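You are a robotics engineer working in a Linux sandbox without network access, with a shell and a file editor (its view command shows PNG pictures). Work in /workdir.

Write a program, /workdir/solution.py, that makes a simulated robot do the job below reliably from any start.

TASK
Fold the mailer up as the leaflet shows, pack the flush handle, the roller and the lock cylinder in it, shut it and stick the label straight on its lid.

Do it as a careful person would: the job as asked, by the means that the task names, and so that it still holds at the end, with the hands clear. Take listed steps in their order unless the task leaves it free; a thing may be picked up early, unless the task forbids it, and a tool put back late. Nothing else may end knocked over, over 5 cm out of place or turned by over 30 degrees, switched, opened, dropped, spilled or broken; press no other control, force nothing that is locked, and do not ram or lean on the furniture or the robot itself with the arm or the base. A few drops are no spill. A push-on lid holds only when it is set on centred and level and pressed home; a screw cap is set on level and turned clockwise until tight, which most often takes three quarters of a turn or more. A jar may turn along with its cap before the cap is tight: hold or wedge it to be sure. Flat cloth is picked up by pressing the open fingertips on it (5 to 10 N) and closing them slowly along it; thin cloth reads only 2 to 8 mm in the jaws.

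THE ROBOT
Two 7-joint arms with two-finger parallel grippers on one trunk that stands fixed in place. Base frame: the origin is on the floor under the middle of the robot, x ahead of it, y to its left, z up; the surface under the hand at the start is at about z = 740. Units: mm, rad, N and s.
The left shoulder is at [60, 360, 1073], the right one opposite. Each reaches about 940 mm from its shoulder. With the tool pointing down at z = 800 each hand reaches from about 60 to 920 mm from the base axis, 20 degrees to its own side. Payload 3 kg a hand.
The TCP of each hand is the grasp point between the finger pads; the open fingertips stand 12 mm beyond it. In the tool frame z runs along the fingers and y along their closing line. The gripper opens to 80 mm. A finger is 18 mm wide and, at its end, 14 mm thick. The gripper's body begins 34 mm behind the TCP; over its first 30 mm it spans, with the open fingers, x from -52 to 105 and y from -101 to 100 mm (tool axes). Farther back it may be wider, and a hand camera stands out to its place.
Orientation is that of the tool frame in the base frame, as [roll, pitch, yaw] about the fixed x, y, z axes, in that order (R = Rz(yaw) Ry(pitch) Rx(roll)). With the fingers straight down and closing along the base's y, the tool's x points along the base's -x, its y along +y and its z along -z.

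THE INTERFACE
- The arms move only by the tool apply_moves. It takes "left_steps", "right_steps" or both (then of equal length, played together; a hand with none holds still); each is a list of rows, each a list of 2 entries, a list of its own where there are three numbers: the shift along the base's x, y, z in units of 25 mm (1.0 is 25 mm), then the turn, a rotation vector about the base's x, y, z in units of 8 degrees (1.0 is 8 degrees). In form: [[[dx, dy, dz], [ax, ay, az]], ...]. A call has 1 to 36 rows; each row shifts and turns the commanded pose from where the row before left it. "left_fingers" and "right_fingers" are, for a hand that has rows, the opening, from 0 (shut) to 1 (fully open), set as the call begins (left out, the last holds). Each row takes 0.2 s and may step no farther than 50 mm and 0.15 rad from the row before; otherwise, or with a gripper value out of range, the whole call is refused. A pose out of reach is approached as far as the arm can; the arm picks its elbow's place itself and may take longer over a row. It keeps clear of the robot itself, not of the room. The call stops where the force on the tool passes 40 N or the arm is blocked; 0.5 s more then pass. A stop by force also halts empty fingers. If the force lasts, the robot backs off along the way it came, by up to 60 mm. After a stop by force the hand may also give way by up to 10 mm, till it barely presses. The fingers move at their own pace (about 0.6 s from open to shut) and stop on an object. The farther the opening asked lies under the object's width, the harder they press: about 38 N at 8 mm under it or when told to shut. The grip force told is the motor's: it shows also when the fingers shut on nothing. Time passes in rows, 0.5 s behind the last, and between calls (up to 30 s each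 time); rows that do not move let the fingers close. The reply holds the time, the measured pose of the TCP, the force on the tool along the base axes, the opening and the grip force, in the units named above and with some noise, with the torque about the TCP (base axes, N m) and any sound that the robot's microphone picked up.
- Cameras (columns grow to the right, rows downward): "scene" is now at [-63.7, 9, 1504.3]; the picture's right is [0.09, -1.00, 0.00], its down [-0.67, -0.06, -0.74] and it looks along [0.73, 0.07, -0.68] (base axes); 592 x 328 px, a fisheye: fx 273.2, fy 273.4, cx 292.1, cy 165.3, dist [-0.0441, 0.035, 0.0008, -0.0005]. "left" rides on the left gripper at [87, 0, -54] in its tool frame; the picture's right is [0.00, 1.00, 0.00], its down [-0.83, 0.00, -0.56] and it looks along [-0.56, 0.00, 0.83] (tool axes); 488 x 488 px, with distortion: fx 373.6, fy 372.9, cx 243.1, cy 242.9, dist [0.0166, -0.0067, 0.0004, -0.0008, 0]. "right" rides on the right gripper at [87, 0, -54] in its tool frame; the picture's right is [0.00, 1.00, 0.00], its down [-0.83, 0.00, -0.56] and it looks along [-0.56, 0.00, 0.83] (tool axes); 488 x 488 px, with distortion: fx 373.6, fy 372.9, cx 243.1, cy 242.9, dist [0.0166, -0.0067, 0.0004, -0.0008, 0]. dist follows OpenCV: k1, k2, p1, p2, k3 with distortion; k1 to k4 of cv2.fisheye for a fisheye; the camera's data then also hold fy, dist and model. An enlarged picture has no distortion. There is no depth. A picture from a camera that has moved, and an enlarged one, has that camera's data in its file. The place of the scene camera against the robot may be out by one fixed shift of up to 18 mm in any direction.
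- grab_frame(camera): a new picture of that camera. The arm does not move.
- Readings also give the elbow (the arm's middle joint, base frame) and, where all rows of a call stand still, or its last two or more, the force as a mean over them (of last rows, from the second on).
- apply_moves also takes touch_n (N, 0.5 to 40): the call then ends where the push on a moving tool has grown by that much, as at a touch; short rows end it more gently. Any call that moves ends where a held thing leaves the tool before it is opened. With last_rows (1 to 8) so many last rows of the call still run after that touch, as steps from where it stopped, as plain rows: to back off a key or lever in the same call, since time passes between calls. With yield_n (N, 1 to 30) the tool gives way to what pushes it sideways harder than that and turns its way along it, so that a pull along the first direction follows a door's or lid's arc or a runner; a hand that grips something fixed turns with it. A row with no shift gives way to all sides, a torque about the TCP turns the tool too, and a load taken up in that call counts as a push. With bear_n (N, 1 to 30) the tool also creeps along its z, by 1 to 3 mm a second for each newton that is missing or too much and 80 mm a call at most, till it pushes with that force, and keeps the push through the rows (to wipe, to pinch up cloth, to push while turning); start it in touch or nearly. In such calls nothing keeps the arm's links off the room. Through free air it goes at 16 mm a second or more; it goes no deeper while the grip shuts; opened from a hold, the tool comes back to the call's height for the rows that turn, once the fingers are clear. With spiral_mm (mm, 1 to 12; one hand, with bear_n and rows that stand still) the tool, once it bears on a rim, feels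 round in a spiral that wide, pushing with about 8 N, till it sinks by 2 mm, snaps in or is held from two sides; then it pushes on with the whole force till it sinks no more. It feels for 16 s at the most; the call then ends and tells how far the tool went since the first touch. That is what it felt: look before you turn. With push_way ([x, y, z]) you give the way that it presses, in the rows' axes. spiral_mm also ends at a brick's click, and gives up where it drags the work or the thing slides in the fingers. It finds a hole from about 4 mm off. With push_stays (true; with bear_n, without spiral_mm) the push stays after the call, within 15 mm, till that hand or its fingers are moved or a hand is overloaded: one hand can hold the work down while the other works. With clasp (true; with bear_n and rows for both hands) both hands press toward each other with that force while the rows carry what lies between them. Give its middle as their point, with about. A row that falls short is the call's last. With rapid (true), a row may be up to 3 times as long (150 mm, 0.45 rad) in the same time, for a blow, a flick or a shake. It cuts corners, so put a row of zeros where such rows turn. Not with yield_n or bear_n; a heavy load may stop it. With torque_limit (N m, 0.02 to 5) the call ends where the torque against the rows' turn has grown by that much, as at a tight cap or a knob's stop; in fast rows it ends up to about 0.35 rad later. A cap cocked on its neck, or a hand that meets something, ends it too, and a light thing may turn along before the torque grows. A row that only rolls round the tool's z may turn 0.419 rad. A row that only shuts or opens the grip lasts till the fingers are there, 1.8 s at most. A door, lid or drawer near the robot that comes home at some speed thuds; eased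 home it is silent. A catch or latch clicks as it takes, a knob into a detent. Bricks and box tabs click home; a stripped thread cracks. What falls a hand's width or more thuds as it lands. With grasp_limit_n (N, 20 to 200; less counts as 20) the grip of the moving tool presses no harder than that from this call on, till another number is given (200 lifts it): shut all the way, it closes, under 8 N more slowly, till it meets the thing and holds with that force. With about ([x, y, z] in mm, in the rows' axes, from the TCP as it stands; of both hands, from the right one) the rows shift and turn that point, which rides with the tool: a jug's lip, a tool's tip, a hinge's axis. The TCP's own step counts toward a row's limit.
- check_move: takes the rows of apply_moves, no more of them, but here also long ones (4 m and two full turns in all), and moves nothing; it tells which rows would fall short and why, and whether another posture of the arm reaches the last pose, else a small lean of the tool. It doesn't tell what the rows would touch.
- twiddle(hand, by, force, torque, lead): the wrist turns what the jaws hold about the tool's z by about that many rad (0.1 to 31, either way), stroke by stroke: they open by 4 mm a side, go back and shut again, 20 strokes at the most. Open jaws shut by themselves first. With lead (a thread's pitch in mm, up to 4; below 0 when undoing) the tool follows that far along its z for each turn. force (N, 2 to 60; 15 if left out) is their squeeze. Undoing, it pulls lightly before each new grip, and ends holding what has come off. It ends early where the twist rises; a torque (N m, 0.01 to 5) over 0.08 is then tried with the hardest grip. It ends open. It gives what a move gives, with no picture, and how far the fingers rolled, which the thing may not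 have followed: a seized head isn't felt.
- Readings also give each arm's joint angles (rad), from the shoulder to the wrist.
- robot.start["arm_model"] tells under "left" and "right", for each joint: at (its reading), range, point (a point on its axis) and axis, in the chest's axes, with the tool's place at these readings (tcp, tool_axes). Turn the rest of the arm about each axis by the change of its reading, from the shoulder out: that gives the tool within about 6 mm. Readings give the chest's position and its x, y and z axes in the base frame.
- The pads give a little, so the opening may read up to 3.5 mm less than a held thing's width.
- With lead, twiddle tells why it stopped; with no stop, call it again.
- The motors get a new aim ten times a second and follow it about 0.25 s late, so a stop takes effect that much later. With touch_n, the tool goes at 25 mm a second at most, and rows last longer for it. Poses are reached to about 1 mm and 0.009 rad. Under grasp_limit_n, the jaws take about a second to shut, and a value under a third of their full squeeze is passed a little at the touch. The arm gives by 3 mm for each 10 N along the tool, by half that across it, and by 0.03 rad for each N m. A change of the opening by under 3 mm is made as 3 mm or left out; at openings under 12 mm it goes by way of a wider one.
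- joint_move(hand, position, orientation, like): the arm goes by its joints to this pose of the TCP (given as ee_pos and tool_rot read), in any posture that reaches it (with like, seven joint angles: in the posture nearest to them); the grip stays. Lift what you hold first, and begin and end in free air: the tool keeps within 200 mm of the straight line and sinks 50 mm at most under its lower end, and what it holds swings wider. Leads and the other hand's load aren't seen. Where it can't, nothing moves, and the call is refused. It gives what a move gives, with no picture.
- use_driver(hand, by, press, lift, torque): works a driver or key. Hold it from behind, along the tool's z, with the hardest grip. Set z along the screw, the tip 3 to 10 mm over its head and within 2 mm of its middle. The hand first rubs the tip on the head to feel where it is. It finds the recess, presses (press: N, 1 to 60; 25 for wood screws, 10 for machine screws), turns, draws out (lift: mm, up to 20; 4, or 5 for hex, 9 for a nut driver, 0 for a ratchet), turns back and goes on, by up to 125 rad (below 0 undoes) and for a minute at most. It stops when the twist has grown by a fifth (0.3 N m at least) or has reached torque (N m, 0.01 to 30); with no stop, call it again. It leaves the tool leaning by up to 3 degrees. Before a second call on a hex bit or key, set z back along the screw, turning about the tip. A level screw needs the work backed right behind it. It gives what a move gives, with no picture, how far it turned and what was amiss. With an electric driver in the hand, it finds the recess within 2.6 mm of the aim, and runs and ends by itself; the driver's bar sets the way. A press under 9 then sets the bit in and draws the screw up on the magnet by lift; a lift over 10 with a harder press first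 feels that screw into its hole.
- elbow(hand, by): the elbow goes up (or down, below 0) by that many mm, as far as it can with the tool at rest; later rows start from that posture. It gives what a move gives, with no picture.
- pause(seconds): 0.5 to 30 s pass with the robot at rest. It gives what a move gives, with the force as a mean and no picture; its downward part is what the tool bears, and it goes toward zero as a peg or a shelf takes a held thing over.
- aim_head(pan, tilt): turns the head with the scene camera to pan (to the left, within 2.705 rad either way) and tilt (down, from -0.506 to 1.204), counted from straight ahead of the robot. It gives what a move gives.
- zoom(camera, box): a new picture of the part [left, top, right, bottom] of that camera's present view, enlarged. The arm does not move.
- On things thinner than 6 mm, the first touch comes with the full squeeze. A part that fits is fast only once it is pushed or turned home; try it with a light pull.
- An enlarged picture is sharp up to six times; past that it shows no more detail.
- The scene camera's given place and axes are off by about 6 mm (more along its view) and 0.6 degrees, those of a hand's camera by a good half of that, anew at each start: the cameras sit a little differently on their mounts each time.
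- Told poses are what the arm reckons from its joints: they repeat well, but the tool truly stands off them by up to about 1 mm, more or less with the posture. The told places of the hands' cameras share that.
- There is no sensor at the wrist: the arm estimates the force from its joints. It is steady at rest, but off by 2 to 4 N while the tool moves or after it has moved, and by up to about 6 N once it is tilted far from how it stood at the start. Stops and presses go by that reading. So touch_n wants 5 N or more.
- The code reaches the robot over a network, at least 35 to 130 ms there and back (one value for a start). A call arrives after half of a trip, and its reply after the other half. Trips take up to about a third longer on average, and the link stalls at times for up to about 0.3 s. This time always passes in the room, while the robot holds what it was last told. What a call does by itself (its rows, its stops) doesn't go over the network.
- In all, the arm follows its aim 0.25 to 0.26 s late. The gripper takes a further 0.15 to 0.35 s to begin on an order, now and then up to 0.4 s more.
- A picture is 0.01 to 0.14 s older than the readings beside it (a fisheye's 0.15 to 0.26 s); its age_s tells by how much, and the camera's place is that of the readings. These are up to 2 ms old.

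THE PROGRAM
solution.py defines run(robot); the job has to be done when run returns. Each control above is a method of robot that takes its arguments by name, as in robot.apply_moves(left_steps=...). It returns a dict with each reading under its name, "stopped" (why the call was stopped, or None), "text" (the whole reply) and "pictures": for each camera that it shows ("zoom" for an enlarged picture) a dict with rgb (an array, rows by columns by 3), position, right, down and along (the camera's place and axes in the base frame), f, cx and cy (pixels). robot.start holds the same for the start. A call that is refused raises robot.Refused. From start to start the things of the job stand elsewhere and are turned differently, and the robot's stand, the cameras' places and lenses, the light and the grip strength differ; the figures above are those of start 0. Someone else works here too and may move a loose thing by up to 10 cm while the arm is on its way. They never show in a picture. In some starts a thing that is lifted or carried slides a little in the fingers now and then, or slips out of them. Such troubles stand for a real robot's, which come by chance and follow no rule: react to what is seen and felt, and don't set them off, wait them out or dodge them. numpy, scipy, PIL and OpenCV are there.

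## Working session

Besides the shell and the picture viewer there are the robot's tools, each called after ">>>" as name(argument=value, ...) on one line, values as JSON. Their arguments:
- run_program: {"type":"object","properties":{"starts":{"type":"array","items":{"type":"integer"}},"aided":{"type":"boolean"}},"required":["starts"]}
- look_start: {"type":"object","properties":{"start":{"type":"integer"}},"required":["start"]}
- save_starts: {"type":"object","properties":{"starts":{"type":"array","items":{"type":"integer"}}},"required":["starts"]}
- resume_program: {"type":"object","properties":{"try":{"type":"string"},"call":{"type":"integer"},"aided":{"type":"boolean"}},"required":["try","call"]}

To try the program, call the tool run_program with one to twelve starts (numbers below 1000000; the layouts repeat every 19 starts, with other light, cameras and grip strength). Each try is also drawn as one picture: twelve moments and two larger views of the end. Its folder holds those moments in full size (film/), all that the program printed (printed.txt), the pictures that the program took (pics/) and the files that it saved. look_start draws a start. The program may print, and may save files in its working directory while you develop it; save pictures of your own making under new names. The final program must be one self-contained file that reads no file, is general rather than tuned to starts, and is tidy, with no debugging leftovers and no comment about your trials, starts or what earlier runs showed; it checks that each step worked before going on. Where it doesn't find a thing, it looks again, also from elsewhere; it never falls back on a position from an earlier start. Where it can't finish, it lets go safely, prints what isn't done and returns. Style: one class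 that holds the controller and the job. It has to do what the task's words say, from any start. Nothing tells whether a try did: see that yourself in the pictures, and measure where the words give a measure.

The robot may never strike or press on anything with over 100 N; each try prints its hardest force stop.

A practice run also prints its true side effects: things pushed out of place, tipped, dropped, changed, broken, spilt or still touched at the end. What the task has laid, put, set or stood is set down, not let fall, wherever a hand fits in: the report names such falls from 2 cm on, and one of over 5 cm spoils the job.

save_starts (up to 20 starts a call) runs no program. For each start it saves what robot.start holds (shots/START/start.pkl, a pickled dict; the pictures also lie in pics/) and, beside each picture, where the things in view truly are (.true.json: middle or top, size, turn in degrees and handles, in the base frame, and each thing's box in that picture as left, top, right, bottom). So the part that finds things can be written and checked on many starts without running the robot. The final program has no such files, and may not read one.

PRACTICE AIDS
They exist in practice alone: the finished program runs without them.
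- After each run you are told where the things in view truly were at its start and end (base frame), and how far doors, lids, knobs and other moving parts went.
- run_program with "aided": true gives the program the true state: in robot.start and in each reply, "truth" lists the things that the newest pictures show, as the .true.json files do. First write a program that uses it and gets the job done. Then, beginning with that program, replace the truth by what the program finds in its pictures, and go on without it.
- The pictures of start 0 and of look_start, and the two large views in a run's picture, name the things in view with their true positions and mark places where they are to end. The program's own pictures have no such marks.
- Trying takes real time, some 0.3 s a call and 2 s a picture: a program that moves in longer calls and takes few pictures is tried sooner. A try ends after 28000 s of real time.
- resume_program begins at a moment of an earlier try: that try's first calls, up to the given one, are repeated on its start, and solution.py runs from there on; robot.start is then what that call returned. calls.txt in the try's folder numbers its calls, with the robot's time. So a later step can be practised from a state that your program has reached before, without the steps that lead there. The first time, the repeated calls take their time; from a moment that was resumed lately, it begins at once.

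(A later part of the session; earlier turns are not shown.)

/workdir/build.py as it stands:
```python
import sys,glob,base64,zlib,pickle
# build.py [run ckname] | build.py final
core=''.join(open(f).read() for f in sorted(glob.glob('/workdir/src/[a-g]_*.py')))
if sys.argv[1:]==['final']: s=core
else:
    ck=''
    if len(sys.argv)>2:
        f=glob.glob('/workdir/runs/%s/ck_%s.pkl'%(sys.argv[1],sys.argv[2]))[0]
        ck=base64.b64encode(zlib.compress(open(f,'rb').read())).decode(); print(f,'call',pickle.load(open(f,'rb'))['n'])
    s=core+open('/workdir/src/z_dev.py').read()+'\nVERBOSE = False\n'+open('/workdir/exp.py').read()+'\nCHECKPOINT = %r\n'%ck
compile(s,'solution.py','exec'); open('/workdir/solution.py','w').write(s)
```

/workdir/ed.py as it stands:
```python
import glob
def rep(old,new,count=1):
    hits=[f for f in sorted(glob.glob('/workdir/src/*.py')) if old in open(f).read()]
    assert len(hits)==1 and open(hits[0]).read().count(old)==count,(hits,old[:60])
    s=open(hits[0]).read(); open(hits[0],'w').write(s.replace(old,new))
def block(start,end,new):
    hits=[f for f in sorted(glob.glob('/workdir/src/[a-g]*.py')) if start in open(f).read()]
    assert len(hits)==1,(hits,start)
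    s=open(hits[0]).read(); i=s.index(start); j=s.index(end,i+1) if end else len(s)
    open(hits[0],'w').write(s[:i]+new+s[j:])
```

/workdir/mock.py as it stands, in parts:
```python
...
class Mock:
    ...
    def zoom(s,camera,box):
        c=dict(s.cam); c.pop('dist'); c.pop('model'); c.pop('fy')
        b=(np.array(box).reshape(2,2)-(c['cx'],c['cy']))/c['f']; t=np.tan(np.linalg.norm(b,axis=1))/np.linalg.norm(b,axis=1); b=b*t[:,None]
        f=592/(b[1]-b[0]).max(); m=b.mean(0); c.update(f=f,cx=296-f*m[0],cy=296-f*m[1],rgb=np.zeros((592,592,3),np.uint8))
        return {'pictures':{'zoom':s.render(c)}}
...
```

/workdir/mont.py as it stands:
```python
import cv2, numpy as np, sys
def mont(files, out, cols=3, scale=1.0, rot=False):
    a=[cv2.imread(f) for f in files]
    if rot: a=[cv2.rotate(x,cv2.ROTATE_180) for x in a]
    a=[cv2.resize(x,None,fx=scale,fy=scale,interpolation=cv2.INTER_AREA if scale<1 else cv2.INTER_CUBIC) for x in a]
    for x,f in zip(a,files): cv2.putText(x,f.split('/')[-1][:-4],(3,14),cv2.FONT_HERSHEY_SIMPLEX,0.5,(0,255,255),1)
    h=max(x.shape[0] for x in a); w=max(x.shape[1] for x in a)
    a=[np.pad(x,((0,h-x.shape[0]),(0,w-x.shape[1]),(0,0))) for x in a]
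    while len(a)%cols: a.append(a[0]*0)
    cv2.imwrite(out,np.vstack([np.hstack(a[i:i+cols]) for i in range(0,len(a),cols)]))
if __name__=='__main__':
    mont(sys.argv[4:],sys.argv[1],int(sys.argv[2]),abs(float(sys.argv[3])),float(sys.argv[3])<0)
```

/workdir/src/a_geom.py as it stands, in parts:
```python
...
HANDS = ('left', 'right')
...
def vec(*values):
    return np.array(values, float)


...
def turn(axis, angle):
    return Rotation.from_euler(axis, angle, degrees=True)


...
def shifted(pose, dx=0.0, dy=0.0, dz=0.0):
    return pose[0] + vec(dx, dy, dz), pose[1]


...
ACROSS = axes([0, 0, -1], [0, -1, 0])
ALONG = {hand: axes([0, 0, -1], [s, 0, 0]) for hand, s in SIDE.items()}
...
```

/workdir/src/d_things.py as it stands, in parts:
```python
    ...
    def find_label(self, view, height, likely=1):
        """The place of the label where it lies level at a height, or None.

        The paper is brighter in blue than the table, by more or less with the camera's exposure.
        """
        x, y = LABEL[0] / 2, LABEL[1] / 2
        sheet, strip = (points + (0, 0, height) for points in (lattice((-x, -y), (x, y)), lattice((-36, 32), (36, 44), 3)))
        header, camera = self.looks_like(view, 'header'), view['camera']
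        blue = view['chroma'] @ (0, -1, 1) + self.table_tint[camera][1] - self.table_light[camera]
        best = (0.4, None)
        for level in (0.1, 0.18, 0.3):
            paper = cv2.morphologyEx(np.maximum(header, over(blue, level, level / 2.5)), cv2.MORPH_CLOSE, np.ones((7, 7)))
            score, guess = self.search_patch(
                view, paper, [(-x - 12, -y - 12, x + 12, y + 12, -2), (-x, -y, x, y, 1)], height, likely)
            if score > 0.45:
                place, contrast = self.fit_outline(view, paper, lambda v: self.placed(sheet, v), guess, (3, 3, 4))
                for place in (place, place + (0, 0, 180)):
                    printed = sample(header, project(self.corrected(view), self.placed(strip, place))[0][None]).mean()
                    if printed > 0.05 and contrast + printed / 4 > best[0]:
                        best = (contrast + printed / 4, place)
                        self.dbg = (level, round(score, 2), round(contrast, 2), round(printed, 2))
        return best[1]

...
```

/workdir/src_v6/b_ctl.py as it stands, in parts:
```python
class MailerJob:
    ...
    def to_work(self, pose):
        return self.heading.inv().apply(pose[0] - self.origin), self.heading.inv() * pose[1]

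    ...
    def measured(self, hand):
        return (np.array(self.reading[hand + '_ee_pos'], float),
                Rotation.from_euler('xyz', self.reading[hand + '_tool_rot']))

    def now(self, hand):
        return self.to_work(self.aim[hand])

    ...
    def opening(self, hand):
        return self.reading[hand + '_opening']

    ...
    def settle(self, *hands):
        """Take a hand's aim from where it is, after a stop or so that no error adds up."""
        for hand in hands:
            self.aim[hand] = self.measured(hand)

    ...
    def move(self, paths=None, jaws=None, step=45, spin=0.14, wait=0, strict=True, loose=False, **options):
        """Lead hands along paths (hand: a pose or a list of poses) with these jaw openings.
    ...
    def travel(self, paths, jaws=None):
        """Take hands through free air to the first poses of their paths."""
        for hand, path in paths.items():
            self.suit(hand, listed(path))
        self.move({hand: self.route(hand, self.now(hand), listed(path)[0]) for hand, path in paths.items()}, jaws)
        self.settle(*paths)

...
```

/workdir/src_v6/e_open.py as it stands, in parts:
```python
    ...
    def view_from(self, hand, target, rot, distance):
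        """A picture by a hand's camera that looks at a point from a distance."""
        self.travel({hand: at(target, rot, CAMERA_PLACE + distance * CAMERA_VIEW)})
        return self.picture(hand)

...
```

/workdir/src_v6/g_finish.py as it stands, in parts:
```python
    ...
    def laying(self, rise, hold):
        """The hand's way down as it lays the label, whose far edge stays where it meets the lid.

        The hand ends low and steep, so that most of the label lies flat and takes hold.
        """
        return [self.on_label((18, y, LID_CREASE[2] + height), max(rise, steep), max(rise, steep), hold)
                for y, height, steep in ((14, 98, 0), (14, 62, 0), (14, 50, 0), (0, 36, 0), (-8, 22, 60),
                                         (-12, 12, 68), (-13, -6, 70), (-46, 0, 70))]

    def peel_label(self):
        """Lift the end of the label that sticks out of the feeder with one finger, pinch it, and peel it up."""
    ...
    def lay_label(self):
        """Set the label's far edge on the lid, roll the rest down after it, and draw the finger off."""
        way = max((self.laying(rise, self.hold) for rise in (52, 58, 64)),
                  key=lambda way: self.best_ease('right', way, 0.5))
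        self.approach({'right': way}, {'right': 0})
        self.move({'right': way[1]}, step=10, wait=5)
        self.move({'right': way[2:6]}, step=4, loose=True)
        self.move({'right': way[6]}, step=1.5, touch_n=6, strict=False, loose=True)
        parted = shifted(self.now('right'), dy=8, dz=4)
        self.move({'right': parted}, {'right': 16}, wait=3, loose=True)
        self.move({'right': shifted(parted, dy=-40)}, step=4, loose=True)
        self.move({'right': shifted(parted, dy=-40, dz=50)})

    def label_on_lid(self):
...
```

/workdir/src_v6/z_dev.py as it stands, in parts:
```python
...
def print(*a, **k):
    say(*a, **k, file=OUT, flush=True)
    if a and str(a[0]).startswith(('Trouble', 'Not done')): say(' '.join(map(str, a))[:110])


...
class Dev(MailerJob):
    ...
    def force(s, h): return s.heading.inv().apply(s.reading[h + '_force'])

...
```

```bash
cd /workdir && sed -n 500,512p runs/103_start2502/calls.txt | cut -c1-120; cat > exp.py <<'E'
def script(j):
    j.hold = (45, -1); j.settle(*HANDS)
    way = min((j.laying(r, j.hold) for r in (52, 58, 64)), key=lambda w: (w[0][1] * j.now('right')[1].inv()).magnitude())
    print('rise', way[0][1].apply([0, 0, 1]), j.now('right')[0], way[0][0])
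    j.view_from('left', (15, 0, 75), turn('y', -45) * ALONG['left'], 340)
    def snap(tag):
        r = j.robot.zoom(camera='left', box=[144, 144, 344, 344]); t = j.robot.fresh.get('label')
        print(tag, j.robot.n, t and (j.to_work((vec(*t['centre']), ACROSS))[0], t['tilt'], t.get('size')), j.now('right')[0], j.force('right'), j.opening('right'))
    j.move({'right': way[1]}, step=10, wait=5); snap(1)
    j.move({'right': way[2:6]}, step=4, loose=True); snap(5)
    j.move({'right': way[6]}, step=1.5, touch_n=6, strict=False, loose=True); snap(6)
    parted = shifted(j.now('right'), dy=8, dz=4)
    j.move({'right': parted}, {'right': 16}, wait=3, loose=True); snap('parted')
    j.move({'right': shifted(parted, dy=-20)}, step=4, loose=True); snap('back')
    j.move({'right': shifted(parted, dy=-40)}, step=4, loose=True); snap('back')
    j.move({'right': shifted(parted, dy=-40, dz=50)}); snap('up')
E
python3 build.py 103_start2502 21; cat o1.txt
```

```text
500 1050.1 s apply_moves
501 1054.6 s apply_moves
502 1058.4 s apply_moves
503 1059.5 s joint_move
504 1059.6 s check_move
505 1063.2 s apply_moves
506 1063.3 s zoom
507 1065.7 s apply_moves
508 1069.3 s apply_moves
509 1071.9 s apply_moves
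510 1073.3 s apply_moves
511 1075.9 s apply_moves
512 1076.9 s apply_moves
/workdir/runs/103_start2502/ck_21.pkl call 483
ok  103_start2489 21 scene  [ 0.6  3.4 -0.5] (0.1, 0.79, np.float64(0.82), np.float32(0.26)) 0.6s
ok  103_start2489 24 right  [-0.8  0.9 -0.6] (0.1, 0.84, np.float64(0.83), np.float32(0.4)) 0.5s
BAD 103_start2489 28 right  None  0.4s
BAD 103_start2489 32 right  None  0.5s
ok  103_start2490 21 scene  [-2.7  3.  -0.6] (0.18, 0.83, np.float64(0.85), np.float32(0.28)) 0.6s
ok  103_start2490 515 scene lid None  0.4s
ok  103_start2490 516 scene  [-2.4  3.1 -0.7] (0.1, 0.87, np.float64(0.89), np.float32(0.27)) 0.6s
ok  103_start2490 520 right  [ 1.2 -0.3 -0.4] (0.1, 0.79, np.float64(0.83), np.float32(0.47)) 0.5s
ok  103_start2490 547 scene lid [-1.1 -0.9 -0.2] (0.3, 0.93, np.float64(0.89), np.float32(0.54)) 0.6s
ok  103_start2490 549 scene lid [-0.8 -0.8 -0.3] (0.3, 0.92, np.float64(0.89), np.float32(0.55)) 0.6s
ok  103_start2492 21 scene  [ 0.7  1.7 -0.2] (0.1, 0.86, np.float64(0.85), np.float32(0.32)) 0.7s
ok  103_start2494 21 scene  [1.1 2.1 0.4] (0.18, 0.83, np.float64(0.84), np.float32(0.37)) 0.6s
ok  103_start2494 507 scene lid None  0.4s
ok  103_start2494 508 scene  [1.1 2.2 0.3] (0.18, 0.84, np.float64(0.87), np.float32(0.34)) 0.6s
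ok  103_start2494 513 right  [-2.8  3.5  0.6] (0.3, 0.91, np.float64(0.85), np.float32(0.32)) 0.5s
ok  103_start2494 533 scene lid [-1.9  0.2 -0.3] (0.3, 0.93, np.float64(0.84), np.float32(0.55)) 0.6s
ok  103_start2494 535 scene lid [-1.9  0.1 -0.2] (0.3, 0.93, np.float64(0.84), np.float32(0.55)) 0.5s
BAD 103_start2495 21 scene  [0.7 4.2 0.5] (0.18, 0.87, np.float64(0.91), np.float32(0.26)) 0.7s
ok  103_start2495 508 scene lid None  0.4s
BAD 103_start2495 509 scene  [0.9 4.2 0.3] (0.1, 0.87, np.float64(0.9), np.float32(0.26)) 0.7s
ok  103_start2495 514 right  [ 0.2 -0.6  1.1] (0.1, 0.83, np.float64(0.86), np.float32(0.47)) 0.6s
ok  103_start2495 532 scene lid [-1.8 -1.4  0.2] (0.18, 0.95, np.float64(0.86), np.float32(0.52)) 0.5s
ok  103_start2495 534 scene lid [-1.9 -1.5  0. ] (0.18, 0.95, np.float64(0.85), np.float32(0.51)) 0.6s
ok  103_start2497 21 scene  [ 0.4  2.4 -0.9] (0.3, 0.85, np.float64(0.88), np.float32(0.2)) 0.6s
ok  103_start2497 516 scene lid None  0.4s
ok  103_start2497 517 scene  [ 1.   2.5 -0.6] (0.3, 0.74, np.float64(0.73), np.float32(0.2)) 0.7s
ok  103_start2497 521 right  [ 1.2 -0.6 -0.2] (0.18, 0.89, np.float64(0.97), np.float32(0.47)) 0.5s
ok  103_start2497 539 scene lid [-0.7 -1.   0.7] (0.3, 0.89, np.float64(0.84), np.float32(0.47)) 0.6s
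ok  103_start2497 541 scene lid [-0.9 -1.   0.7] (0.3, 0.89, np.float64(0.85), np.float32(0.45)) 0.5s
ok  103_start2499 21 scene  [-2.2  2.3 -1.3] (0.1, 0.83, np.float64(0.91), np.float32(0.21)) 0.4s
ok  103_start2499 486 scene lid None  0.3s
ok  103_start2499 487 scene  [-2.5  2.5 -1.6] (0.1, 0.72, np.float64(0.69), np.float32(0.2)) 0.4s
BAD 103_start2499 491 right  [ 0.7  4.4 -0.5] (0.18, 0.89, np.float64(0.91), np.float32(0.4)) 0.3s
ok  103_start2499 509 scene lid [-0.8 -0.6  0.3] (0.18, 0.9, np.float64(0.83), np.float32(0.47)) 0.4s
ok  103_start2499 511 scene lid [-0.9 -0.8  0.3] (0.18, 0.9, np.float64(0.83), np.float32(0.46)) 0.3s
ok  103_start2501 21 scene  [-0.8  2.  -0.6] (0.1, 0.88, np.float64(0.88), np.float32(0.33)) 0.6s
ok  103_start2501 508 scene lid None  0.4s
ok  103_start2501 509 scene  [-0.8  2.  -0.5] (0.1, 0.87, np.float64(0.85), np.float32(0.29)) 0.6s
ok  103_start2501 514 right  [-1.6  2.1 -0.7] (0.1, 0.87, np.float64(0.82), np.float32(0.52)) 0.5s
ok  103_start2501 534 scene lid [ 0.6 -0.5 -0.4] (0.18, 0.91, np.float64(0.96), np.float32(0.55)) 0.5s
ok  103_start2501 536 scene lid [ 0.9 -0.3 -0.3] (0.18, 0.91, np.float64(0.97), np.float32(0.55)) 0.6s
ok  103_start2502 21 scene  [ 1.   2.7 -0.6] (0.1, 0.86, np.float64(0.86), np.float32(0.3)) 0.6s
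ok  103_start2502 484 scene lid None  0.4s
ok  103_start2502 485 scene  [ 1.1  2.9 -0.5] (0.1, 0.85, np.float64(0.84), np.float32(0.3)) 0.6s
ok  103_start2502 488 right  [-0.  -0.7 -0.4] (0.1, 0.87, np.float64(0.86), np.float32(0.42)) 0.5s
ok  103_start2502 494 right  [-1.9 -2.7  0.2] (0.1, 0.82, np.float64(0.74), np.float32(0.46)) 0.5s
ok  103_start2502 514 scene lid [-0.2  1.9  0.1] (0.3, 0.94, np.float64(0.83), np.float32(0.49)) 0.6s
ok  103_start2502 516 scene lid [-0.3  1.8  0.1] (0.3, 0.93, np.float64(0.83), np.float32(0.5)) 0.5s
ok  103_start2504 21 scene  [ 0.3  2.6 -1. ] (0.18, 0.83, np.float64(0.9), np.float32(0.22)) 0.6s
ok  103_start2504 483 scene lid None  0.4s
ok  103_start2504 484 scene  [ 0.4  2.7 -1. ] (0.18, 0.83, np.float64(0.9), np.float32(0.21)) 0.6s
ok  103_start2504 488 right  [ 2.2  2.7 -0.2] (0.1, 0.87, np.float64(0.96), np.float32(0.56)) 0.5s
ok  103_start2504 506 scene lid [-0.3 -0.5  0.1] (0.3, 0.9, np.float64(0.84), np.float32(0.47)) 0.5s
ok  103_start2504 508 scene lid [-0.5 -0.2 -0.3] (0.18, 0.91, np.float64(0.83), np.float32(0.4)) 0.5s
ok  103_start2506 21 scene  [-2.   2.3 -1. ] (0.18, 0.77, np.float64(0.81), np.float32(0.25)) 0.4s
ok  103_start2506 535 scene lid None  0.3s
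ok  103_start2506 536 scene  [-1.4  1.9 -0.3] (0.18, 0.74, np.float64(0.78), np.float32(0.25)) 0.6s
ok  103_start2506 541 right  [ 1.7 -2.  -0.4] (0.1, 0.84, np.float64(0.92), np.float32(0.47)) 0.5s
ok  103_start2506 584 scene lid [-0.6 -0.3 -0. ] (0.1, 0.91, np.float64(0.95), np.float32(0.51)) 0.6s
ok  103_start2506 586 scene lid [-0.7 -0.5  0. ] (0.1, 0.91, np.float64(0.95), np.float32(0.52)) 0.6s
ok  103_start2507 21 scene  [-0.4  2.9  0.3] (0.3, 0.83, np.float64(0.87), np.float32(0.22)) 0.6s
ok  103_start2507 499 scene lid None  0.4s
ok  103_start2507 500 scene  [-0.1  3.1 -0.2] (0.3, 0.82, np.float64(0.83), np.float32(0.23)) 0.6s
ok  103_start2507 505 right  [-2.2  2.   0.5] (0.18, 0.92, np.float64(0.94), np.float32(0.43)) 0.5s
ok  103_start2507 523 scene lid [0.6 0.2 0.5] (0.3, 0.93, np.float64(0.89), np.float32(0.53)) 0.5s
ok  103_start2507 527 scene lid [0.6 0.2 0.6] (0.3, 0.93, np.float64(0.89), np.float32(0.52)) 0.5s
ok  098_start1112 21 scene  [ 0.   3.  -1.1] (0.18, 0.84, np.float64(0.89), np.float32(0.2)) 0.6s
ok  098_start1112 71 scene  [ 0.1  2.9 -1.4] (0.18, 0.84, np.float64(0.9), np.float32(0.2)) 0.6s
ok  098_start1112 90 scene  [ 0.3  2.7 -1.2] (0.18, 0.85, np.float64(0.89), np.float32(0.2)) 0.6s
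ok  098_start1112 109 scene  [ 0.1  2.8 -0.9] (0.18, 0.85, np.float64(0.9), np.float32(0.2)) 0.6s
ok  098_start1112 128 scene  [ 0.1  2.8 -1.2] (0.18, 0.84, np.float64(0.9), np.float32(0.2)) 0.6s
ok  098_start1112 148 scene  [-1.   2.8  0.1] (0.18, 0.84, np.float64(0.9), np.float32(0.19)) 0.6s
ok  098_start1229 21 scene  [ 3.1  1.5 -0.3] (0.18, 0.87, np.float64(0.85), np.float32(0.31)) 0.6s
ok  098_start1229 488 scene lid None  0.2s
ok  098_start1229 489 scene  [2.8 1.5 0. ] (0.1, 0.87, np.float64(0.86), np.float32(0.29)) 0.4s
ok  098_start1229 498 scene lid None  0.3s
ok  098_start1229 499 scene  [ 3.4  1.4 -0.1] (0.3, 0.69, np.float64(0.66), np.float32(0.34)) 0.4s
ok  098_start1229 521 scene lid None  0.2s
ok  098_start1229 524 scene lid None  0.3s
ok  098_start1229 525 scene  [ 2.5  1.9 -0.7] (0.18, 0.87, np.float64(0.87), np.float32(0.3)) 0.4s
ok  098_start1229 547 scene lid None  0.2s
ok  098_start1229 550 scene lid None  0.3s
BAD 098_start1229 551 scene  None  0.5s
BAD 098_start1229 554 right  None  0.5s
BAD 098_start1229 559 right  None  0.5s
BAD 098_start1229 563 right  None  0.3s
ok  098_start1229 567 scene lid None  0.3s
BAD 098_start1229 568 scene  None  0.4s
BAD 098_start1229 571 right  None  0.3s
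BAD 098_start1229 575 right  None  0.3s
BAD 098_start1229 579 right  None  0.3s
BAD 098_start1229 583 scene lid None  0.3s
BAD 098_start1229 584 scene  [-42.4  31.3   1.5] (0.1, 0.75, np.float64(0.51), np.float32(0.08)) 0.4s
ok  098_start1478 21 scene  [1.3 3.4 0.1] (0.3, 0.83, np.float64(0.9), np.float32(0.21)) 0.4s
ok  098_start1478 470 scene lid None  0.3s
ok  098_start1478 471 scene  [1.2 3.5 0.1] (0.3, 0.83, np.float64(0.9), np.float32(0.21)) 0.4s
ok  098_start1478 491 scene lid [-1.6  0.7  0.4] (0.18, 0.92, np.float64(0.84), np.float32(0.46)) 0.4s
ok  098_start1478 493 scene lid [-1.8  0.7  0.5] (0.18, 0.93, np.float64(0.84), np.float32(0.45)) 0.4s
ok  098_start1547 21 scene  [-2.7  1.5 -1. ] (0.3, 0.85, np.float64(0.88), np.float32(0.22)) 0.4s
ok  098_start1547 511 scene
```

>>> resume_program(try="103_start2502", call=505, aided=true)

```text
start 2502: the program ran to its end; ended at 1079 s after 17 calls; force stops 3, the hardest at 40 N; side effects: none; picture: runs/105_start2502/film.png
truly, at the start (base frame, mm): mailer middle [434.0, 32.0, 741.0], turned -126.0 degrees; flush handle middle [716.0, 241.0, 748.0], turned -165.0 degrees; mailer inside top [437.0, 30.0, 743.0], turned -126.0 degrees; roller middle [340.0, 270.0, 748.0], turned 30.0 degrees; lock cylinder middle [427.0, 263.0, 747.0], turned -80.0 degrees; label middle [405.0, -416.0, 815.0], turned -93.0 degrees; leaflet middle [807.0, -132.0, 873.0], turned -99.0 degrees; mailer tuck flap middle [637.0, -117.0, 741.0], turned to -0.0 degrees (shut 90.0, open 0.0); mailer right lid wing middle [502.0, -165.0, 741.0], turned to 0.0 degrees (shut 90.0, open 0.0); mailer lid middle [571.0, -69.0, 741.0], turned to -0.0 degrees (shut 90.0, open 0.0); mailer right back ear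 middle [425.0, -123.0, 741.0], turned to 0.0 degrees (shut 90.0, open 0.0); mailer back wall middle [504.0, -19.0, 741.0], turned to -0.0 degrees (shut 90.0, open 0.0); mailer left lid wing middle [642.0, 26.0, 741.0], turned to 0.0 degrees (shut 90.0, open 0.0); label feeder middle [443.0, -418.0, 777.0], turned -93.0 degrees; mailer left front ear middle [443.0, 187.0, 741.0], turned to -0.0 degrees (shut 90.0, open 0.0); mailer left inner wall middle [554.0, 196.0, 741.0], turned to 0.0 degrees (shut 90.0, open 0.0)
truly, at the end (base frame, mm): mailer middle [444.0, -22.0, 741.0], turned -92.0 degrees; flush handle middle [449.0, 18.0, 751.0], turned 87.0 degrees; mailer inside top [448.0, -22.0, 743.0], turned -92.0 degrees; roller middle [449.0, -82.0, 751.0], turned -3.0 degrees; lock cylinder middle [411.0, 3.0, 750.0], turned -92.0 degrees; label middle [389.0, -33.0, 828.0], turned -93.0 degrees; mailer front wall middle [358.0, -19.0, 742.0], turned to 0.5 degrees (shut 90.0, open 0.0); mailer left inner wall middle [450.0, 181.0, 742.0], turned to 0.1 degrees (shut 90.0, open 0.0); mailer left wall top middle [449.0, 149.0, 742.0], turned to 0.1 degrees (shut 90.0, open 0.0); mailer right front ear middle [356.0, -149.0, 742.0], turned to 0.7 degrees (shut 90.0, open 0.0); mailer left outer wall middle [448.0, 116.0, 741.0], turned to 0.0 degrees (shut 90.0, open 0.0); mailer right outer wall middle [440.0, -160.0, 741.0], turned to 0.0 degrees (shut 90.0, open 0.0); mailer left front ear middle [363.0, 110.0, 742.0], turned to 0.3 degrees (shut 90.0, open 0.0); mailer back wall middle [530.0, -24.0, 742.0], turned to 0.0 degrees (shut 90.0, open 0.0); mailer left back ear middle [533.0, 105.0, 742.0], turned to 0.4 degrees (shut 90.0, open 0.0); mailer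 right wall top middle [439.0, -193.0, 742.0], turned to 0.7 degrees (shut 90.0, open 0.0)
truly, parts that move: mailer tuck flap turns from 90 (shut) to 0 (open) degrees: -0 at the start, -0.2 to -0 on the way, -0.2 at the end; mailer right lid wing turns from 90 (shut) to 0 (open) degrees: 0 at the start, 0 to 0.6 on the way, 0.6 at the end; mailer lid turns from 90 (shut) to 0 (open) degrees: -0 at the start, -0 to -0 on the way, 0 at the end; mailer right back ear turns from 90 (shut) to 0 (open) degrees: 0 at the start, 0 to 0.7 on the way, 0.7 at the end; mailer back wall turns from 90 (shut) to 0 (open) degrees: -0 at the start, -0 to -0 on the way, 0 at the end; mailer left lid wing turns from 90 (shut) to 0 (open) degrees: 0 at the start, 0 to 0.2 on the way, 0.2 at the end; mailer left front ear turns from 90 (shut) to 0 (open) degrees: -0 at the start, -0 to 0.4 on the way, 0.3 at the end; mailer left inner wall turns from 90 (shut) to 0 (open) degrees: 0 at the start, 0 to 0.6 on the way, 0.1 at the end
```

```bash
cd /workdir && grep BAD o1.txt | grep -v "None" | cut -c1-90; cat > exp.py <<'E'
def script(j):
    j.peel_label()
    j.hold = (25, -1)
    way = j.laying(52, j.hold)
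    j.travel({'right': way})
    j.view_from('left', (15, 0, 75), turn('y', -55) * ALONG['left'], 340)
    def snap(tag):
        r = j.robot.zoom(camera='left', box=[164, 164, 324, 324]); t = j.robot.fresh.get('label')
        print(tag, j.robot.n, t and (j.to_work((vec(*t['centre']), ACROSS))[0], t['tilt']), j.to_work(j.measured('right'))[0], j.force('right'), j.opening('right'))
    j.move({'right': way[1]}, step=10, wait=5); snap(1)
    j.move({'right': way[2:4]}, step=4, loose=True); snap(3)
    j.move({'right': way[4:6]}, step=4, loose=True); snap(5)
    j.move({'right': shifted(way[6], dz=88 - way[6][0][2])}, step=1.5, strict=False, loose=True); snap(6)
    parted = shifted(j.now('right'), dy=8, dz=4)
    j.move({'right': parted}, {'right': 16}, wait=3, loose=True); snap('parted')
    j.move({'right': shifted(parted, dy=-20)}, step=4, loose=True); snap('back')
    j.move({'right': shifted(parted, dy=-40)}, step=4, loose=True); snap('back')
    j.move({'right': shifted(parted, dy=-40, dz=50)}); snap('up')
E
python3 build.py 098_start1974 21
```

```text
BAD 103_start2495 21 scene  [0.7 4.2 0.5] (0.18, 0.87, np.float64(0.91), np.float32(0.26))
BAD 103_start2495 509 scene  [0.9 4.2 0.3] (0.1, 0.87, np.float64(0.9), np.float32(0.26)) 
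BAD 103_start2499 491 right  [ 0.7  4.4 -0.5] (0.18, 0.89, np.float64(0.91), np.float32(0.
BAD 098_start1229 584 scene  [-42.4  31.3   1.5] (0.1, 0.75, np.float64(0.51), np.float32(
BAD 098_start2289 21 scene  [-2.1  5.2 -0.5] (0.1, 0.87, np.float64(0.88), np.float32(0.21
BAD 098_start2289 562 scene  [-2.   5.  -0.8] (0.1, 0.86, np.float64(0.89), np.float32(0.2
BAD 098_start401 21 scene  [-4.1  2.4 -1. ] (0.3, 0.85, np.float64(0.88), np.float32(0.27)
BAD 098_start401 92 scene  [-4.3  2.4 -1.2] (0.3, 0.85, np.float64(0.88), np.float32(0.26)
BAD 098_start401 515 scene  [-4.5  2.5 -1.3] (0.18, 0.69, np.float64(0.64), np.float32(0.2
BAD 098_start632 21 scene  [1.3 3.6 0.4] (0.18, 0.8, np.float64(0.82), np.float32(0.29)) 0
BAD 098_start900 21 scene  [-3.7  1.3 -0.1] (0.18, 0.86, np.float64(0.92), np.float32(0.22
BAD 098_start900 502 scene  [-3.9  1.5  0.5] (0.18, 0.86, np.float64(0.92), np.float32(0.2
/workdir/runs/098_start1974/ck_21.pkl call 506
```

>>> resume_program(try="098_start1974", call=506, aided=true)

```text
start 1974: the program ran to its end; ended at 1125 s after 41 calls; force stops 0; side effects: none; picture: runs/106_start1974/film.png
truly, at the start (base frame, mm): mailer middle [392.0, -113.0, 741.0], turned -82.0 degrees; flush handle middle [463.0, 198.0, 748.0], turned 80.0 degrees; mailer inside top [396.0, -113.0, 743.0], turned -82.0 degrees; roller middle [356.0, 238.0, 748.0], turned 171.0 degrees; lock cylinder middle [331.0, 166.0, 747.0], turned -86.0 degrees; label middle [480.0, -429.0, 815.0], turned -72.0 degrees; mailer right lid wing middle [578.0, -207.0, 741.0], turned to 0.0 degrees (shut 90.0, open 0.0); mailer right back ear middle [494.0, -230.0, 741.0], turned to 0.0 degrees (shut 90.0, open 0.0); label feeder middle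 [517.0, -417.0, 777.0], turned -72.0 degrees; mailer right wall top middle [416.0, -283.0, 741.0], turned to 0.0 degrees (shut 90.0, open 0.0); mailer right outer wall middle [411.0, -250.0, 741.0], turned to 0.0 degrees (shut 90.0, open 0.0); mailer right inner wall middle [420.0, -314.0, 741.0], turned to 0.0 degrees (shut 90.0, open 0.0); mailer lid middle [560.0, -89.0, 741.0], turned to -0.0 degrees (shut 90.0, open 0.0); mailer back wall middle [477.0, -101.0, 741.0], turned to -0.0 degrees (shut 90.0, open 0.0); mailer left lid wing middle [544.0, 28.0, 741.0], turned to 0.0 degrees (shut 90.0, open 0.0); mailer tuck flap middle [640.0, -78.0, 741.0], turned to -0.0 degrees (shut 90.0, open 0.0)
truly, at the end (base frame, mm): mailer middle [406.0, -27.0, 741.0], turned -96.0 degrees; label middle [407.0, -44.0, 800.0], turned -96.0 degrees; mailer lid middle [407.0, -27.0, 798.0], turned to 91.4 degrees (shut 90.0, open 0.0); mailer front wall middle [350.0, -21.0, 771.0], turned to 89.5 degrees (shut 90.0, open 0.0); mailer tuck flap middle [353.0, -21.0, 770.0], turned to 88.1 degrees (shut 90.0, open 0.0); mailer right wall top middle [395.0, -131.0, 801.0], turned to 85.5 degrees (shut 90.0, open 0.0); mailer left wall top middle [418.0, 78.0, 801.0], turned to 87.3 degrees (shut 90.0, open 0.0); mailer right lid wing middle [397.0, -123.0, 777.0], turned to 90.1 degrees (shut 90.0, open 0.0); mailer right front ear middle [363.0, -128.0, 770.0], turned to 89.5 degrees (shut 90.0, open 0.0); mailer right inner wall middle [395.0, -127.0, 772.0], turned to 93.8 degrees (shut 90.0, open 0.0); mailer left outer wall middle [418.0, 81.0, 771.0], turned to 89.5 degrees (shut 90.0, open 0.0); mailer right outer wall middle [395.0, -135.0, 771.0], turned to 89.5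 degrees (shut 90.0, open 0.0); mailer left inner wall middle [417.0, 74.0, 772.0], turned to 92.0 degrees (shut 90.0, open 0.0); mailer back wall middle [462.0, -33.0, 771.0], turned to 90.9 degrees (shut 90.0, open 0.0); mailer left lid wing middle [418.0, 70.0, 777.0], turned to 90.0 degrees (shut 90.0, open 0.0); mailer left front ear middle [386.0, 81.0, 770.0], turned to 89.5 degrees (shut 90.0, open 0.0)
truly, parts that move: mailer right lid wing turns from 90 (shut) to 0 (open) degrees: 0 at the start, 0 to 90.1 on the way, 90.1 at the end; mailer right back ear turns from 90 (shut) to 0 (open) degrees: 0 at the start, 0 to 0 on the way, 0 at the end; mailer right wall top turns from 90 (shut) to 0 (open) degrees: 0 at the start, 0 to 85.5 on the way, 85.5 at the end; mailer right outer wall turns from 90 (shut) to 0 (open) degrees: 0 at the start, 0 to 89.5 on the way, 89.5 at the end; mailer right inner wall turns from 90 (shut) to 0 (open) degrees: 0 at the start, 0 to 93.8 on the way, 93.8 at the end; mailer lid turns from 90 (shut) to 0 (open) degrees: -0 at the start, -0 to 91.5 on the way, 91.4 at the end; mailer back wall turns from 90 (shut) to 0 (open) degrees: -0 at the start, -0 to 91 on the way, 90.9 at the end; mailer left lid wing turns from 90 (shut) to 0 (open) degrees: 0 at the start, 0 to 90 on the way, 90 at the end
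```

```bash
cd /workdir; cut -c1-170 runs/106_start1974/log.txt; python3 mont.py v.png 4 0.7 $(ls runs/106_start1974/pics/*zoom.png | tail -8)
```

```text
  [507] label 75.0 [ 479.6 -426.3  287.8] ([480.0, -429.0, 815.0], -72.0, 0, 'rel -72') mine 24.0
  [508] posture right 3 off 0.01
  [512] label 75.0 [ 482.2 -430.   287.8] ([480.0, -429.0, 815.0], -72.0, 0, 'rel -72') mine 24.0
  [521] REFUSED joint_move it found no way there; nothing moved
  [522] REFUSED joint_move it found no way there; nothing moved
  [523] REFUSED joint_move it found no way there; nothing moved
  [524] REFUSED joint_move it found no way there; nothing moved
  [526] posture right 5 off 0.06
  [527] suit right 0.62 True [401. -46. 920.] suit:2088 < travel:561
1 533 (array([ 14.7,  19.6, 110. ]), 57) [ 16.8  -2.8 143.7] [-0.3 -0.9 -1.2] 0.5
3 535 (array([14.4, 13.5, 92. ]), 41) [ 16.7 -16.9 118. ] [ 0.4 -1.4 -2.5] 0.5
5 537 (array([14.7, 10.6, 81. ]), 25) [ 16.5 -22.1  98.3] [ 1.   0.  -2.7] 0.5
6 539 (array([14.6, 11.6, 76. ]), 3) [ 16.5 -21.9  87.3] [ 1.8 -1.3 -2. ] 0.5
parted 541 (array([14.5, 12.5, 76. ]), 6) [ 16.4 -14.1  91.3] [ 0.6 -1.4 -3.3] 16.4
back 543 (array([15.4,  4.6, 71. ]), 11) [ 16.9 -34.   91.5] [ 0.5  0.1 -2.2] 16.4
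back 545 (array([14.6,  2.5, 60. ]), 2) [ 16.6 -53.9  91. ] [ 0.6  1.2 -2.8] 16.4
up 547 (array([14.6,  2.5, 60. ]), 2) [ 16.3 -54.5 140.6] [-0.5 -0.6 -2.2] 16.4
end @547 t=1124
```

View /workdir/v.png

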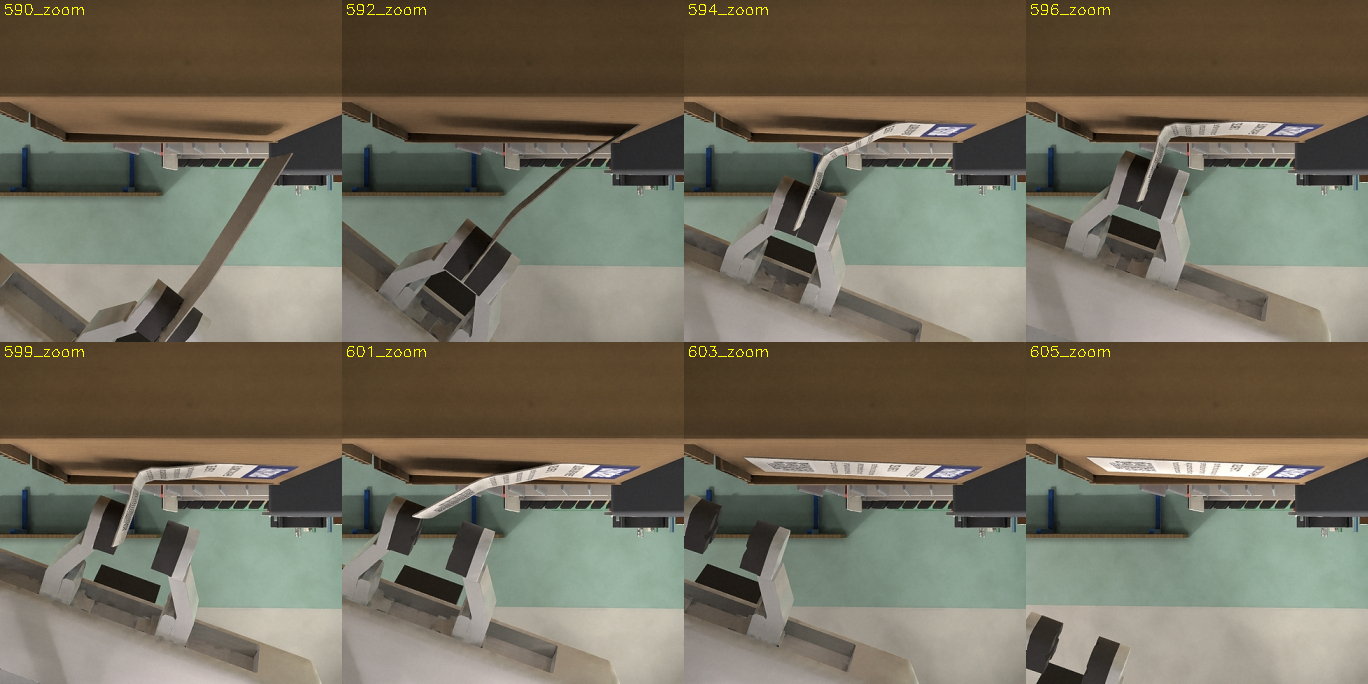

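```bash
cd /workdir && grep "locate" runs/103_*/log.txt runs/098_*/log.txt | grep -v "changed [0-9] " | cut -c6-150 | head -20; grep -c "NOT unmoved" runs/103_*/log.txt | tr '\n' ' '; echo; grep "left the tool" runs/103_*/log.txt | sed 's/.*log.txt//; s/.*@//; s/:[0-9]*//g' | sort | uniq -c; grep -h "in_tray" runs/103_*/log.txt | sed 's/array//; s/\[[0-9]*\] in_tray//' | sort | cut -c1-80; ls runs/103_start2502; cat runs/103_start2502/printed.txt | head
```

```text
098_start1112/log.txt:  [28] locate lock cylinder [470.  185.2 133.7] changed 13 err [3.  4.2] -0
098_start1974/log.txt:  [447] locate lock cylinder [632.4 259.7  61. ] changed 18 err [ 2.4 -0.3] -0
runs/103_start2489/log.txt:0 runs/103_start2490/log.txt:0 runs/103_start2492/log.txt:0 runs/103_start2494/log.txt:0 runs/103_start2495/log.txt:0 runs/103_start2497/log.txt:0 runs/103_start2499/log.txt:0 runs/103_start2501/log.txt:0 runs/103_start2502/log.txt:0 runs/103_start2504/log.txt:0 runs/103_start2506/log.txt:0 runs/103_start2507/log.txt:0 
     10  roll_side < <genexpr> < lock_side < fold_left_side
     18  roll_side < <genexpr> < lock_side < fold_right_side
   flush handle True (([-32.8,   8.8,  11. ]), 0, 0)
   flush handle True (([-33.6,   9.5,  11. ]), 0, 0)
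   flush handle True (([-34.2,   6.9,  11. ]), 0, -1)
   flush handle True (([-35.1,   8.8,  11. ]), 0, -1)
   flush handle True (([-35.4,   7. ,  11. ]), 0, 0)
   flush handle True (([-35.8,   7.9,  11. ]), 0, 0)
   flush handle True (([-35.8,   8.3,  11. ]), 0, 0)
   flush handle True (([-36.2,   7.7,  11. ]), 0, 0)
   flush handle True (([-36.6,   9.5,  11. ]), 0, -1)
   flush handle True (([-37.2,   8. ,  11. ]), 0, 0)
   lock cylinder True (([-19.1, -30.3,  10. ]), 8, 0)
   lock cylinder True (([-19.6, -30.7,  10. ]), 8, 0)
   lock cylinder True (([-20. , -32.3,  10. ]), 8, 0)
   lock cylinder True (([-20.6, -31.2,  10. ]), 8, 0)
   lock cylinder True (([-20.7, -26.2,  10. ]), 8, 0)
   lock cylinder True (([-20.8, -30.1,  10. ]), 8, -1)
   lock cylinder True (([-21. , -30.9,  10. ]), 8, 0)
   lock cylinder True (([-21.1, -30.2,  10. ]), 8, 0)
   lock cylinder True (([-21.2, -28.6,  10. ]), 8, 0)
   lock cylinder True (([-21.4, -29.1,  10. ]), 8, 0)
   roller True (([55.2,  5. , 11. ]), 0, 89)
   roller True (([56.7,  6.3, 11. ]), 0, 89)
   roller True (([56.8,  4.1, 11. ]), 0, 89)
   roller True (([57.7,  3.7, 11. ]), 0, 88)
   roller True (([57.8,  5.1, 11. ]), 0, 89)
   roller True (([63.7, 12. , 11. ]), 0, -89)
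   roller True (([64. , 13.7, 11. ]), 0, 90)
   roller True (([65.1, 10.3, 11. ]), 0, -88)
   roller True (([65.5, 11.6, 11. ]), 0, -90)
   roller True (([66.9, 11.2, 11. ]), 0, 90)
calls.pkl
calls.txt
ck_00.pkl
ck_01.pkl
ck_02.pkl
ck_03.pkl
ck_04.pkl
ck_05.pkl
ck_06.pkl
ck_07.pkl
ck_08.pkl
ck_09.pkl
ck_10.pkl
ck_100.pkl
ck_11.pkl
ck_12.pkl
ck_13.pkl
ck_14.pkl
ck_15.pkl
ck_16.pkl
ck_17.pkl
ck_18.pkl
ck_19.pkl
ck_20.pkl
ck_21.pkl
ck_22.pkl
film
film.png
log.txt
pics
printed.txt
seen.pkl
solution.py
```

```bash
cd /workdir && cat > p5.py <<'E'
from ed import *
rep('''        self.move({'right': way[6]}, step=1.5, touch_n=6, strict=False, loose=True)
        parted = shifted(self.now('right'), dy=8, dz=4)
        self.move({'right': parted}, {'right': 16}, wait=3, loose=True)
        self.move({'right': shifted(parted, dy=-40)}, step=4, loose=True)
        self.move({'right': shifted(parted, dy=-40, dz=50)})
''','''        self.move({'right': way[6]}, step=1.5, touch_n=8, strict=False, loose=True)
        down = self.now('right')
        self.move(jaws={'right': 22}, wait=5, loose=True)
        self.move({'right': [shifted(down, dy=-4, dz=4), shifted(down, dy=-36, dz=4)]}, step=4, loose=True)
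        self.move({'right': shifted(down, dy=-36, dz=55)})
''')
rep('''((14, 98, 0), (14, 62, 0), (14, 50, 0), (0, 36, 0), (-8, 22, 60),
                                         (-12, 12, 68), (-13, -6, 70), (-46, 0, 70))''','''((10, 98, 0), (10, 62, 0), (10, 50, 0), (-2, 36, 0), (-10, 22, 60),
                                         (-14, 12, 68), (-15, -8, 70), (-50, 0, 70))''')
rep("""                        self.dbg = (level, round(score, 2), round(contrast, 2), round(printed, 2))
""","")
rep("if printed > 0.05 and contrast + printed / 4 > best[0]:","if printed > 0.1 and contrast + printed / 4 > best[0]:")
rep("best = (0.4, None)","best = (0.5, None)")
E
python3 p5.py; cat > exp.py <<'E'
HOLDS = ((45, -1),)
def script(j):
    j.peel_label()
    way = j.laying(52, j.hold)
    j.travel({'right': way})
    j.view_from('left', (15, 0, 75), turn('y', -55) * ALONG['left'], 340)
    def snap(tag):
        r = j.robot.zoom(camera='left', box=[164, 164, 324, 324]); t = j.robot.fresh.get('label')
        print(tag, j.robot.n, t and (j.to_work((vec(*t['centre']), ACROSS))[0], t['tilt']), j.to_work(j.measured('right'))[0], j.force('right'), j.opening('right'))
    j.move({'right': way[1]}, step=10, wait=5)
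    j.move({'right': way[2]}, step=4, loose=True); snap(2)
    j.move({'right': way[3:6]}, step=4, loose=True); snap(5)
    j.move({'right': way[6]}, step=1.5, touch_n=8, strict=False, loose=True); snap(6)
    down = j.now('right')
    j.move(jaws={'right': 22}, wait=5, loose=True); snap('open')
    j.move({'right': [shifted(down, dy=-4, dz=4), shifted(down, dy=-12, dz=4)]}, step=4, loose=True); snap('back')
    j.move({'right': shifted(down, dy=-24, dz=4)}, step=4, loose=True); snap('back')
    j.move({'right': shifted(down, dy=-36, dz=4)}, step=4, loose=True); snap('back')
    j.move({'right': shifted(down, dy=-36, dz=55)}); snap('up')
E
python3 build.py 098_start1974 21
```

```text
/workdir/runs/098_start1974/ck_21.pkl call 506
```

>>> resume_program(try="098_start1974", call=506, aided=true)

```text
start 1974: the program crashed; ended at 1106 s after 58 calls; force stops 0; side effects: sp label is still touched; picture: runs/107_start1974/film.png
truly, at the start (base frame, mm): mailer middle [392.0, -113.0, 741.0], turned -82.0 degrees; flush handle middle [463.0, 198.0, 748.0], turned 80.0 degrees; mailer inside top [396.0, -113.0, 743.0], turned -82.0 degrees; roller middle [356.0, 238.0, 748.0], turned 171.0 degrees; lock cylinder middle [331.0, 166.0, 747.0], turned -86.0 degrees; label middle [480.0, -429.0, 815.0], turned -72.0 degrees; mailer right lid wing middle [578.0, -207.0, 741.0], turned to 0.0 degrees (shut 90.0, open 0.0); mailer right back ear middle [494.0, -230.0, 741.0], turned to 0.0 degrees (shut 90.0, open 0.0); label feeder middle [517.0, -417.0, 777.0], turned -72.0 degrees; mailer right wall top middle [416.0, -283.0, 741.0], turned to 0.0 degrees (shut 90.0, open 0.0); mailer right outer wall middle [411.0, -250.0, 741.0],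 turned to 0.0 degrees (shut 90.0, open 0.0); mailer right inner wall middle [420.0, -314.0, 741.0], turned to 0.0 degrees (shut 90.0, open 0.0); mailer lid middle [560.0, -89.0, 741.0], turned to -0.0 degrees (shut 90.0, open 0.0); mailer back wall middle [477.0, -101.0, 741.0], turned to -0.0 degrees (shut 90.0, open 0.0); mailer left lid wing middle [544.0, 28.0, 741.0], turned to 0.0 degrees (shut 90.0, open 0.0); mailer tuck flap middle [640.0, -78.0, 741.0], turned to -0.0 degrees (shut 90.0, open 0.0)
truly, at the end (base frame, mm): mailer inside top [410.0, -27.0, 743.0], turned -96.0 degrees; label middle [464.0, -48.0, 941.0], turned -92.0 degrees; mailer lid middle [406.0, -27.0, 798.0], turned to 91.5 degrees (shut 90.0, open 0.0); mailer right wall top middle [394.0, -131.0, 801.0], turned to 85.5 degrees (shut 90.0, open 0.0); mailer back wall middle [462.0, -33.0, 771.0], turned to 91.0 degrees (shut 90.0, open 0.0); mailer left wall top middle [417.0, 78.0, 801.0], turned to 87.4 degrees (shut 90.0, open 0.0); mailer right lid wing middle [396.0, -123.0, 776.0], turned to 90.1 degrees (shut 90.0, open 0.0); mailer right inner wall middle [395.0, -127.0, 772.0], turned to 93.8 degrees (shut 90.0, open 0.0); mailer tuck flap middle [352.0, -21.0, 770.0], turned to 88.1 degrees (shut 90.0, open 0.0); mailer front wall middle [349.0, -20.0, 771.0], turned to 89.5 degrees (shut 90.0, open 0.0); mailer right outer wall middle [394.0, -135.0, 771.0], turned to 89.5 degrees (shut 90.0, open 0.0); mailer left lid wing middle [417.0, 70.0, 777.0], turned to 90.0 degrees (shut 90.0, open 0.0); mailer left inner wall middle [417.0, 74.0, 772.0], turned to 91.9 degrees (shut 90.0, open 0.0); mailer left outer wall middle [418.0, 81.0, 771.0], turned to 89.5 degrees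 (shut 90.0, open 0.0); folded blue work t-shirt middle [458.0, 530.0, 769.0], turned -89.0 degrees; folded blue work t-shirt middle [453.0, 532.0, 749.0], turned -91.0 degrees
truly, parts that move: mailer right lid wing turns from 90 (shut) to 0 (open) degrees: 0 at the start, 0 to 90.1 on the way, 90.1 at the end; mailer right back ear turns from 90 (shut) to 0 (open) degrees: 0 at the start, 0 to 0 on the way, 0 at the end; mailer right wall top turns from 90 (shut) to 0 (open) degrees: 0 at the start, 0 to 85.5 on the way, 85.5 at the end; mailer right outer wall turns from 90 (shut) to 0 (open) degrees: 0 at the start, 0 to 89.5 on the way, 89.5 at the end; mailer right inner wall turns from 90 (shut) to 0 (open) degrees: 0 at the start, 0 to 93.8 on the way, 93.8 at the end; mailer lid turns from 90 (shut) to 0 (open) degrees: -0 at the start, -0 to 91.5 on the way, 91.5 at the end; mailer back wall turns from 90 (shut) to 0 (open) degrees: -0 at the start, -0 to 91 on the way, 91 at the end; mailer left lid wing turns from 90 (shut) to 0 (open) degrees: 0 at the start, 0 to 90 on the way, 90 at the end
Traceback (most recent call last):
  File "solution.py", line 2184, in run
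    script(job)
    ~~~~~~^^^^^
  File "solution.py", line 2203, in script
    j.travel({'right': way})
    ~~~~~~~~^^^^^^^^^^^^^^^^
  File "solution.py", line 562, in travel
    self.move({hand: self.route(hand, self.now(hand), listed(path)[0]) for hand, path in paths.items()}, jaws)
    ~~~~~~~~~^^^^^^^^^^^^^^^^^^^^^^^^^^^^^^^^^^^^^^^^^^^^^^^^^^^^^^^^^^^^^^^^^^^^^^^^^^^^^^^^^^^^^^^^^^^^^^^^^
  File "solution.py", line 2072, in move
    ok = super().move(paths, *a, **k)
  File "solution.py", line 503, in move
    raise Trouble(self.reading['stopped'] or 'a hand fell short of its way')
<run_path>.Trouble: a hand fell short of its way
```

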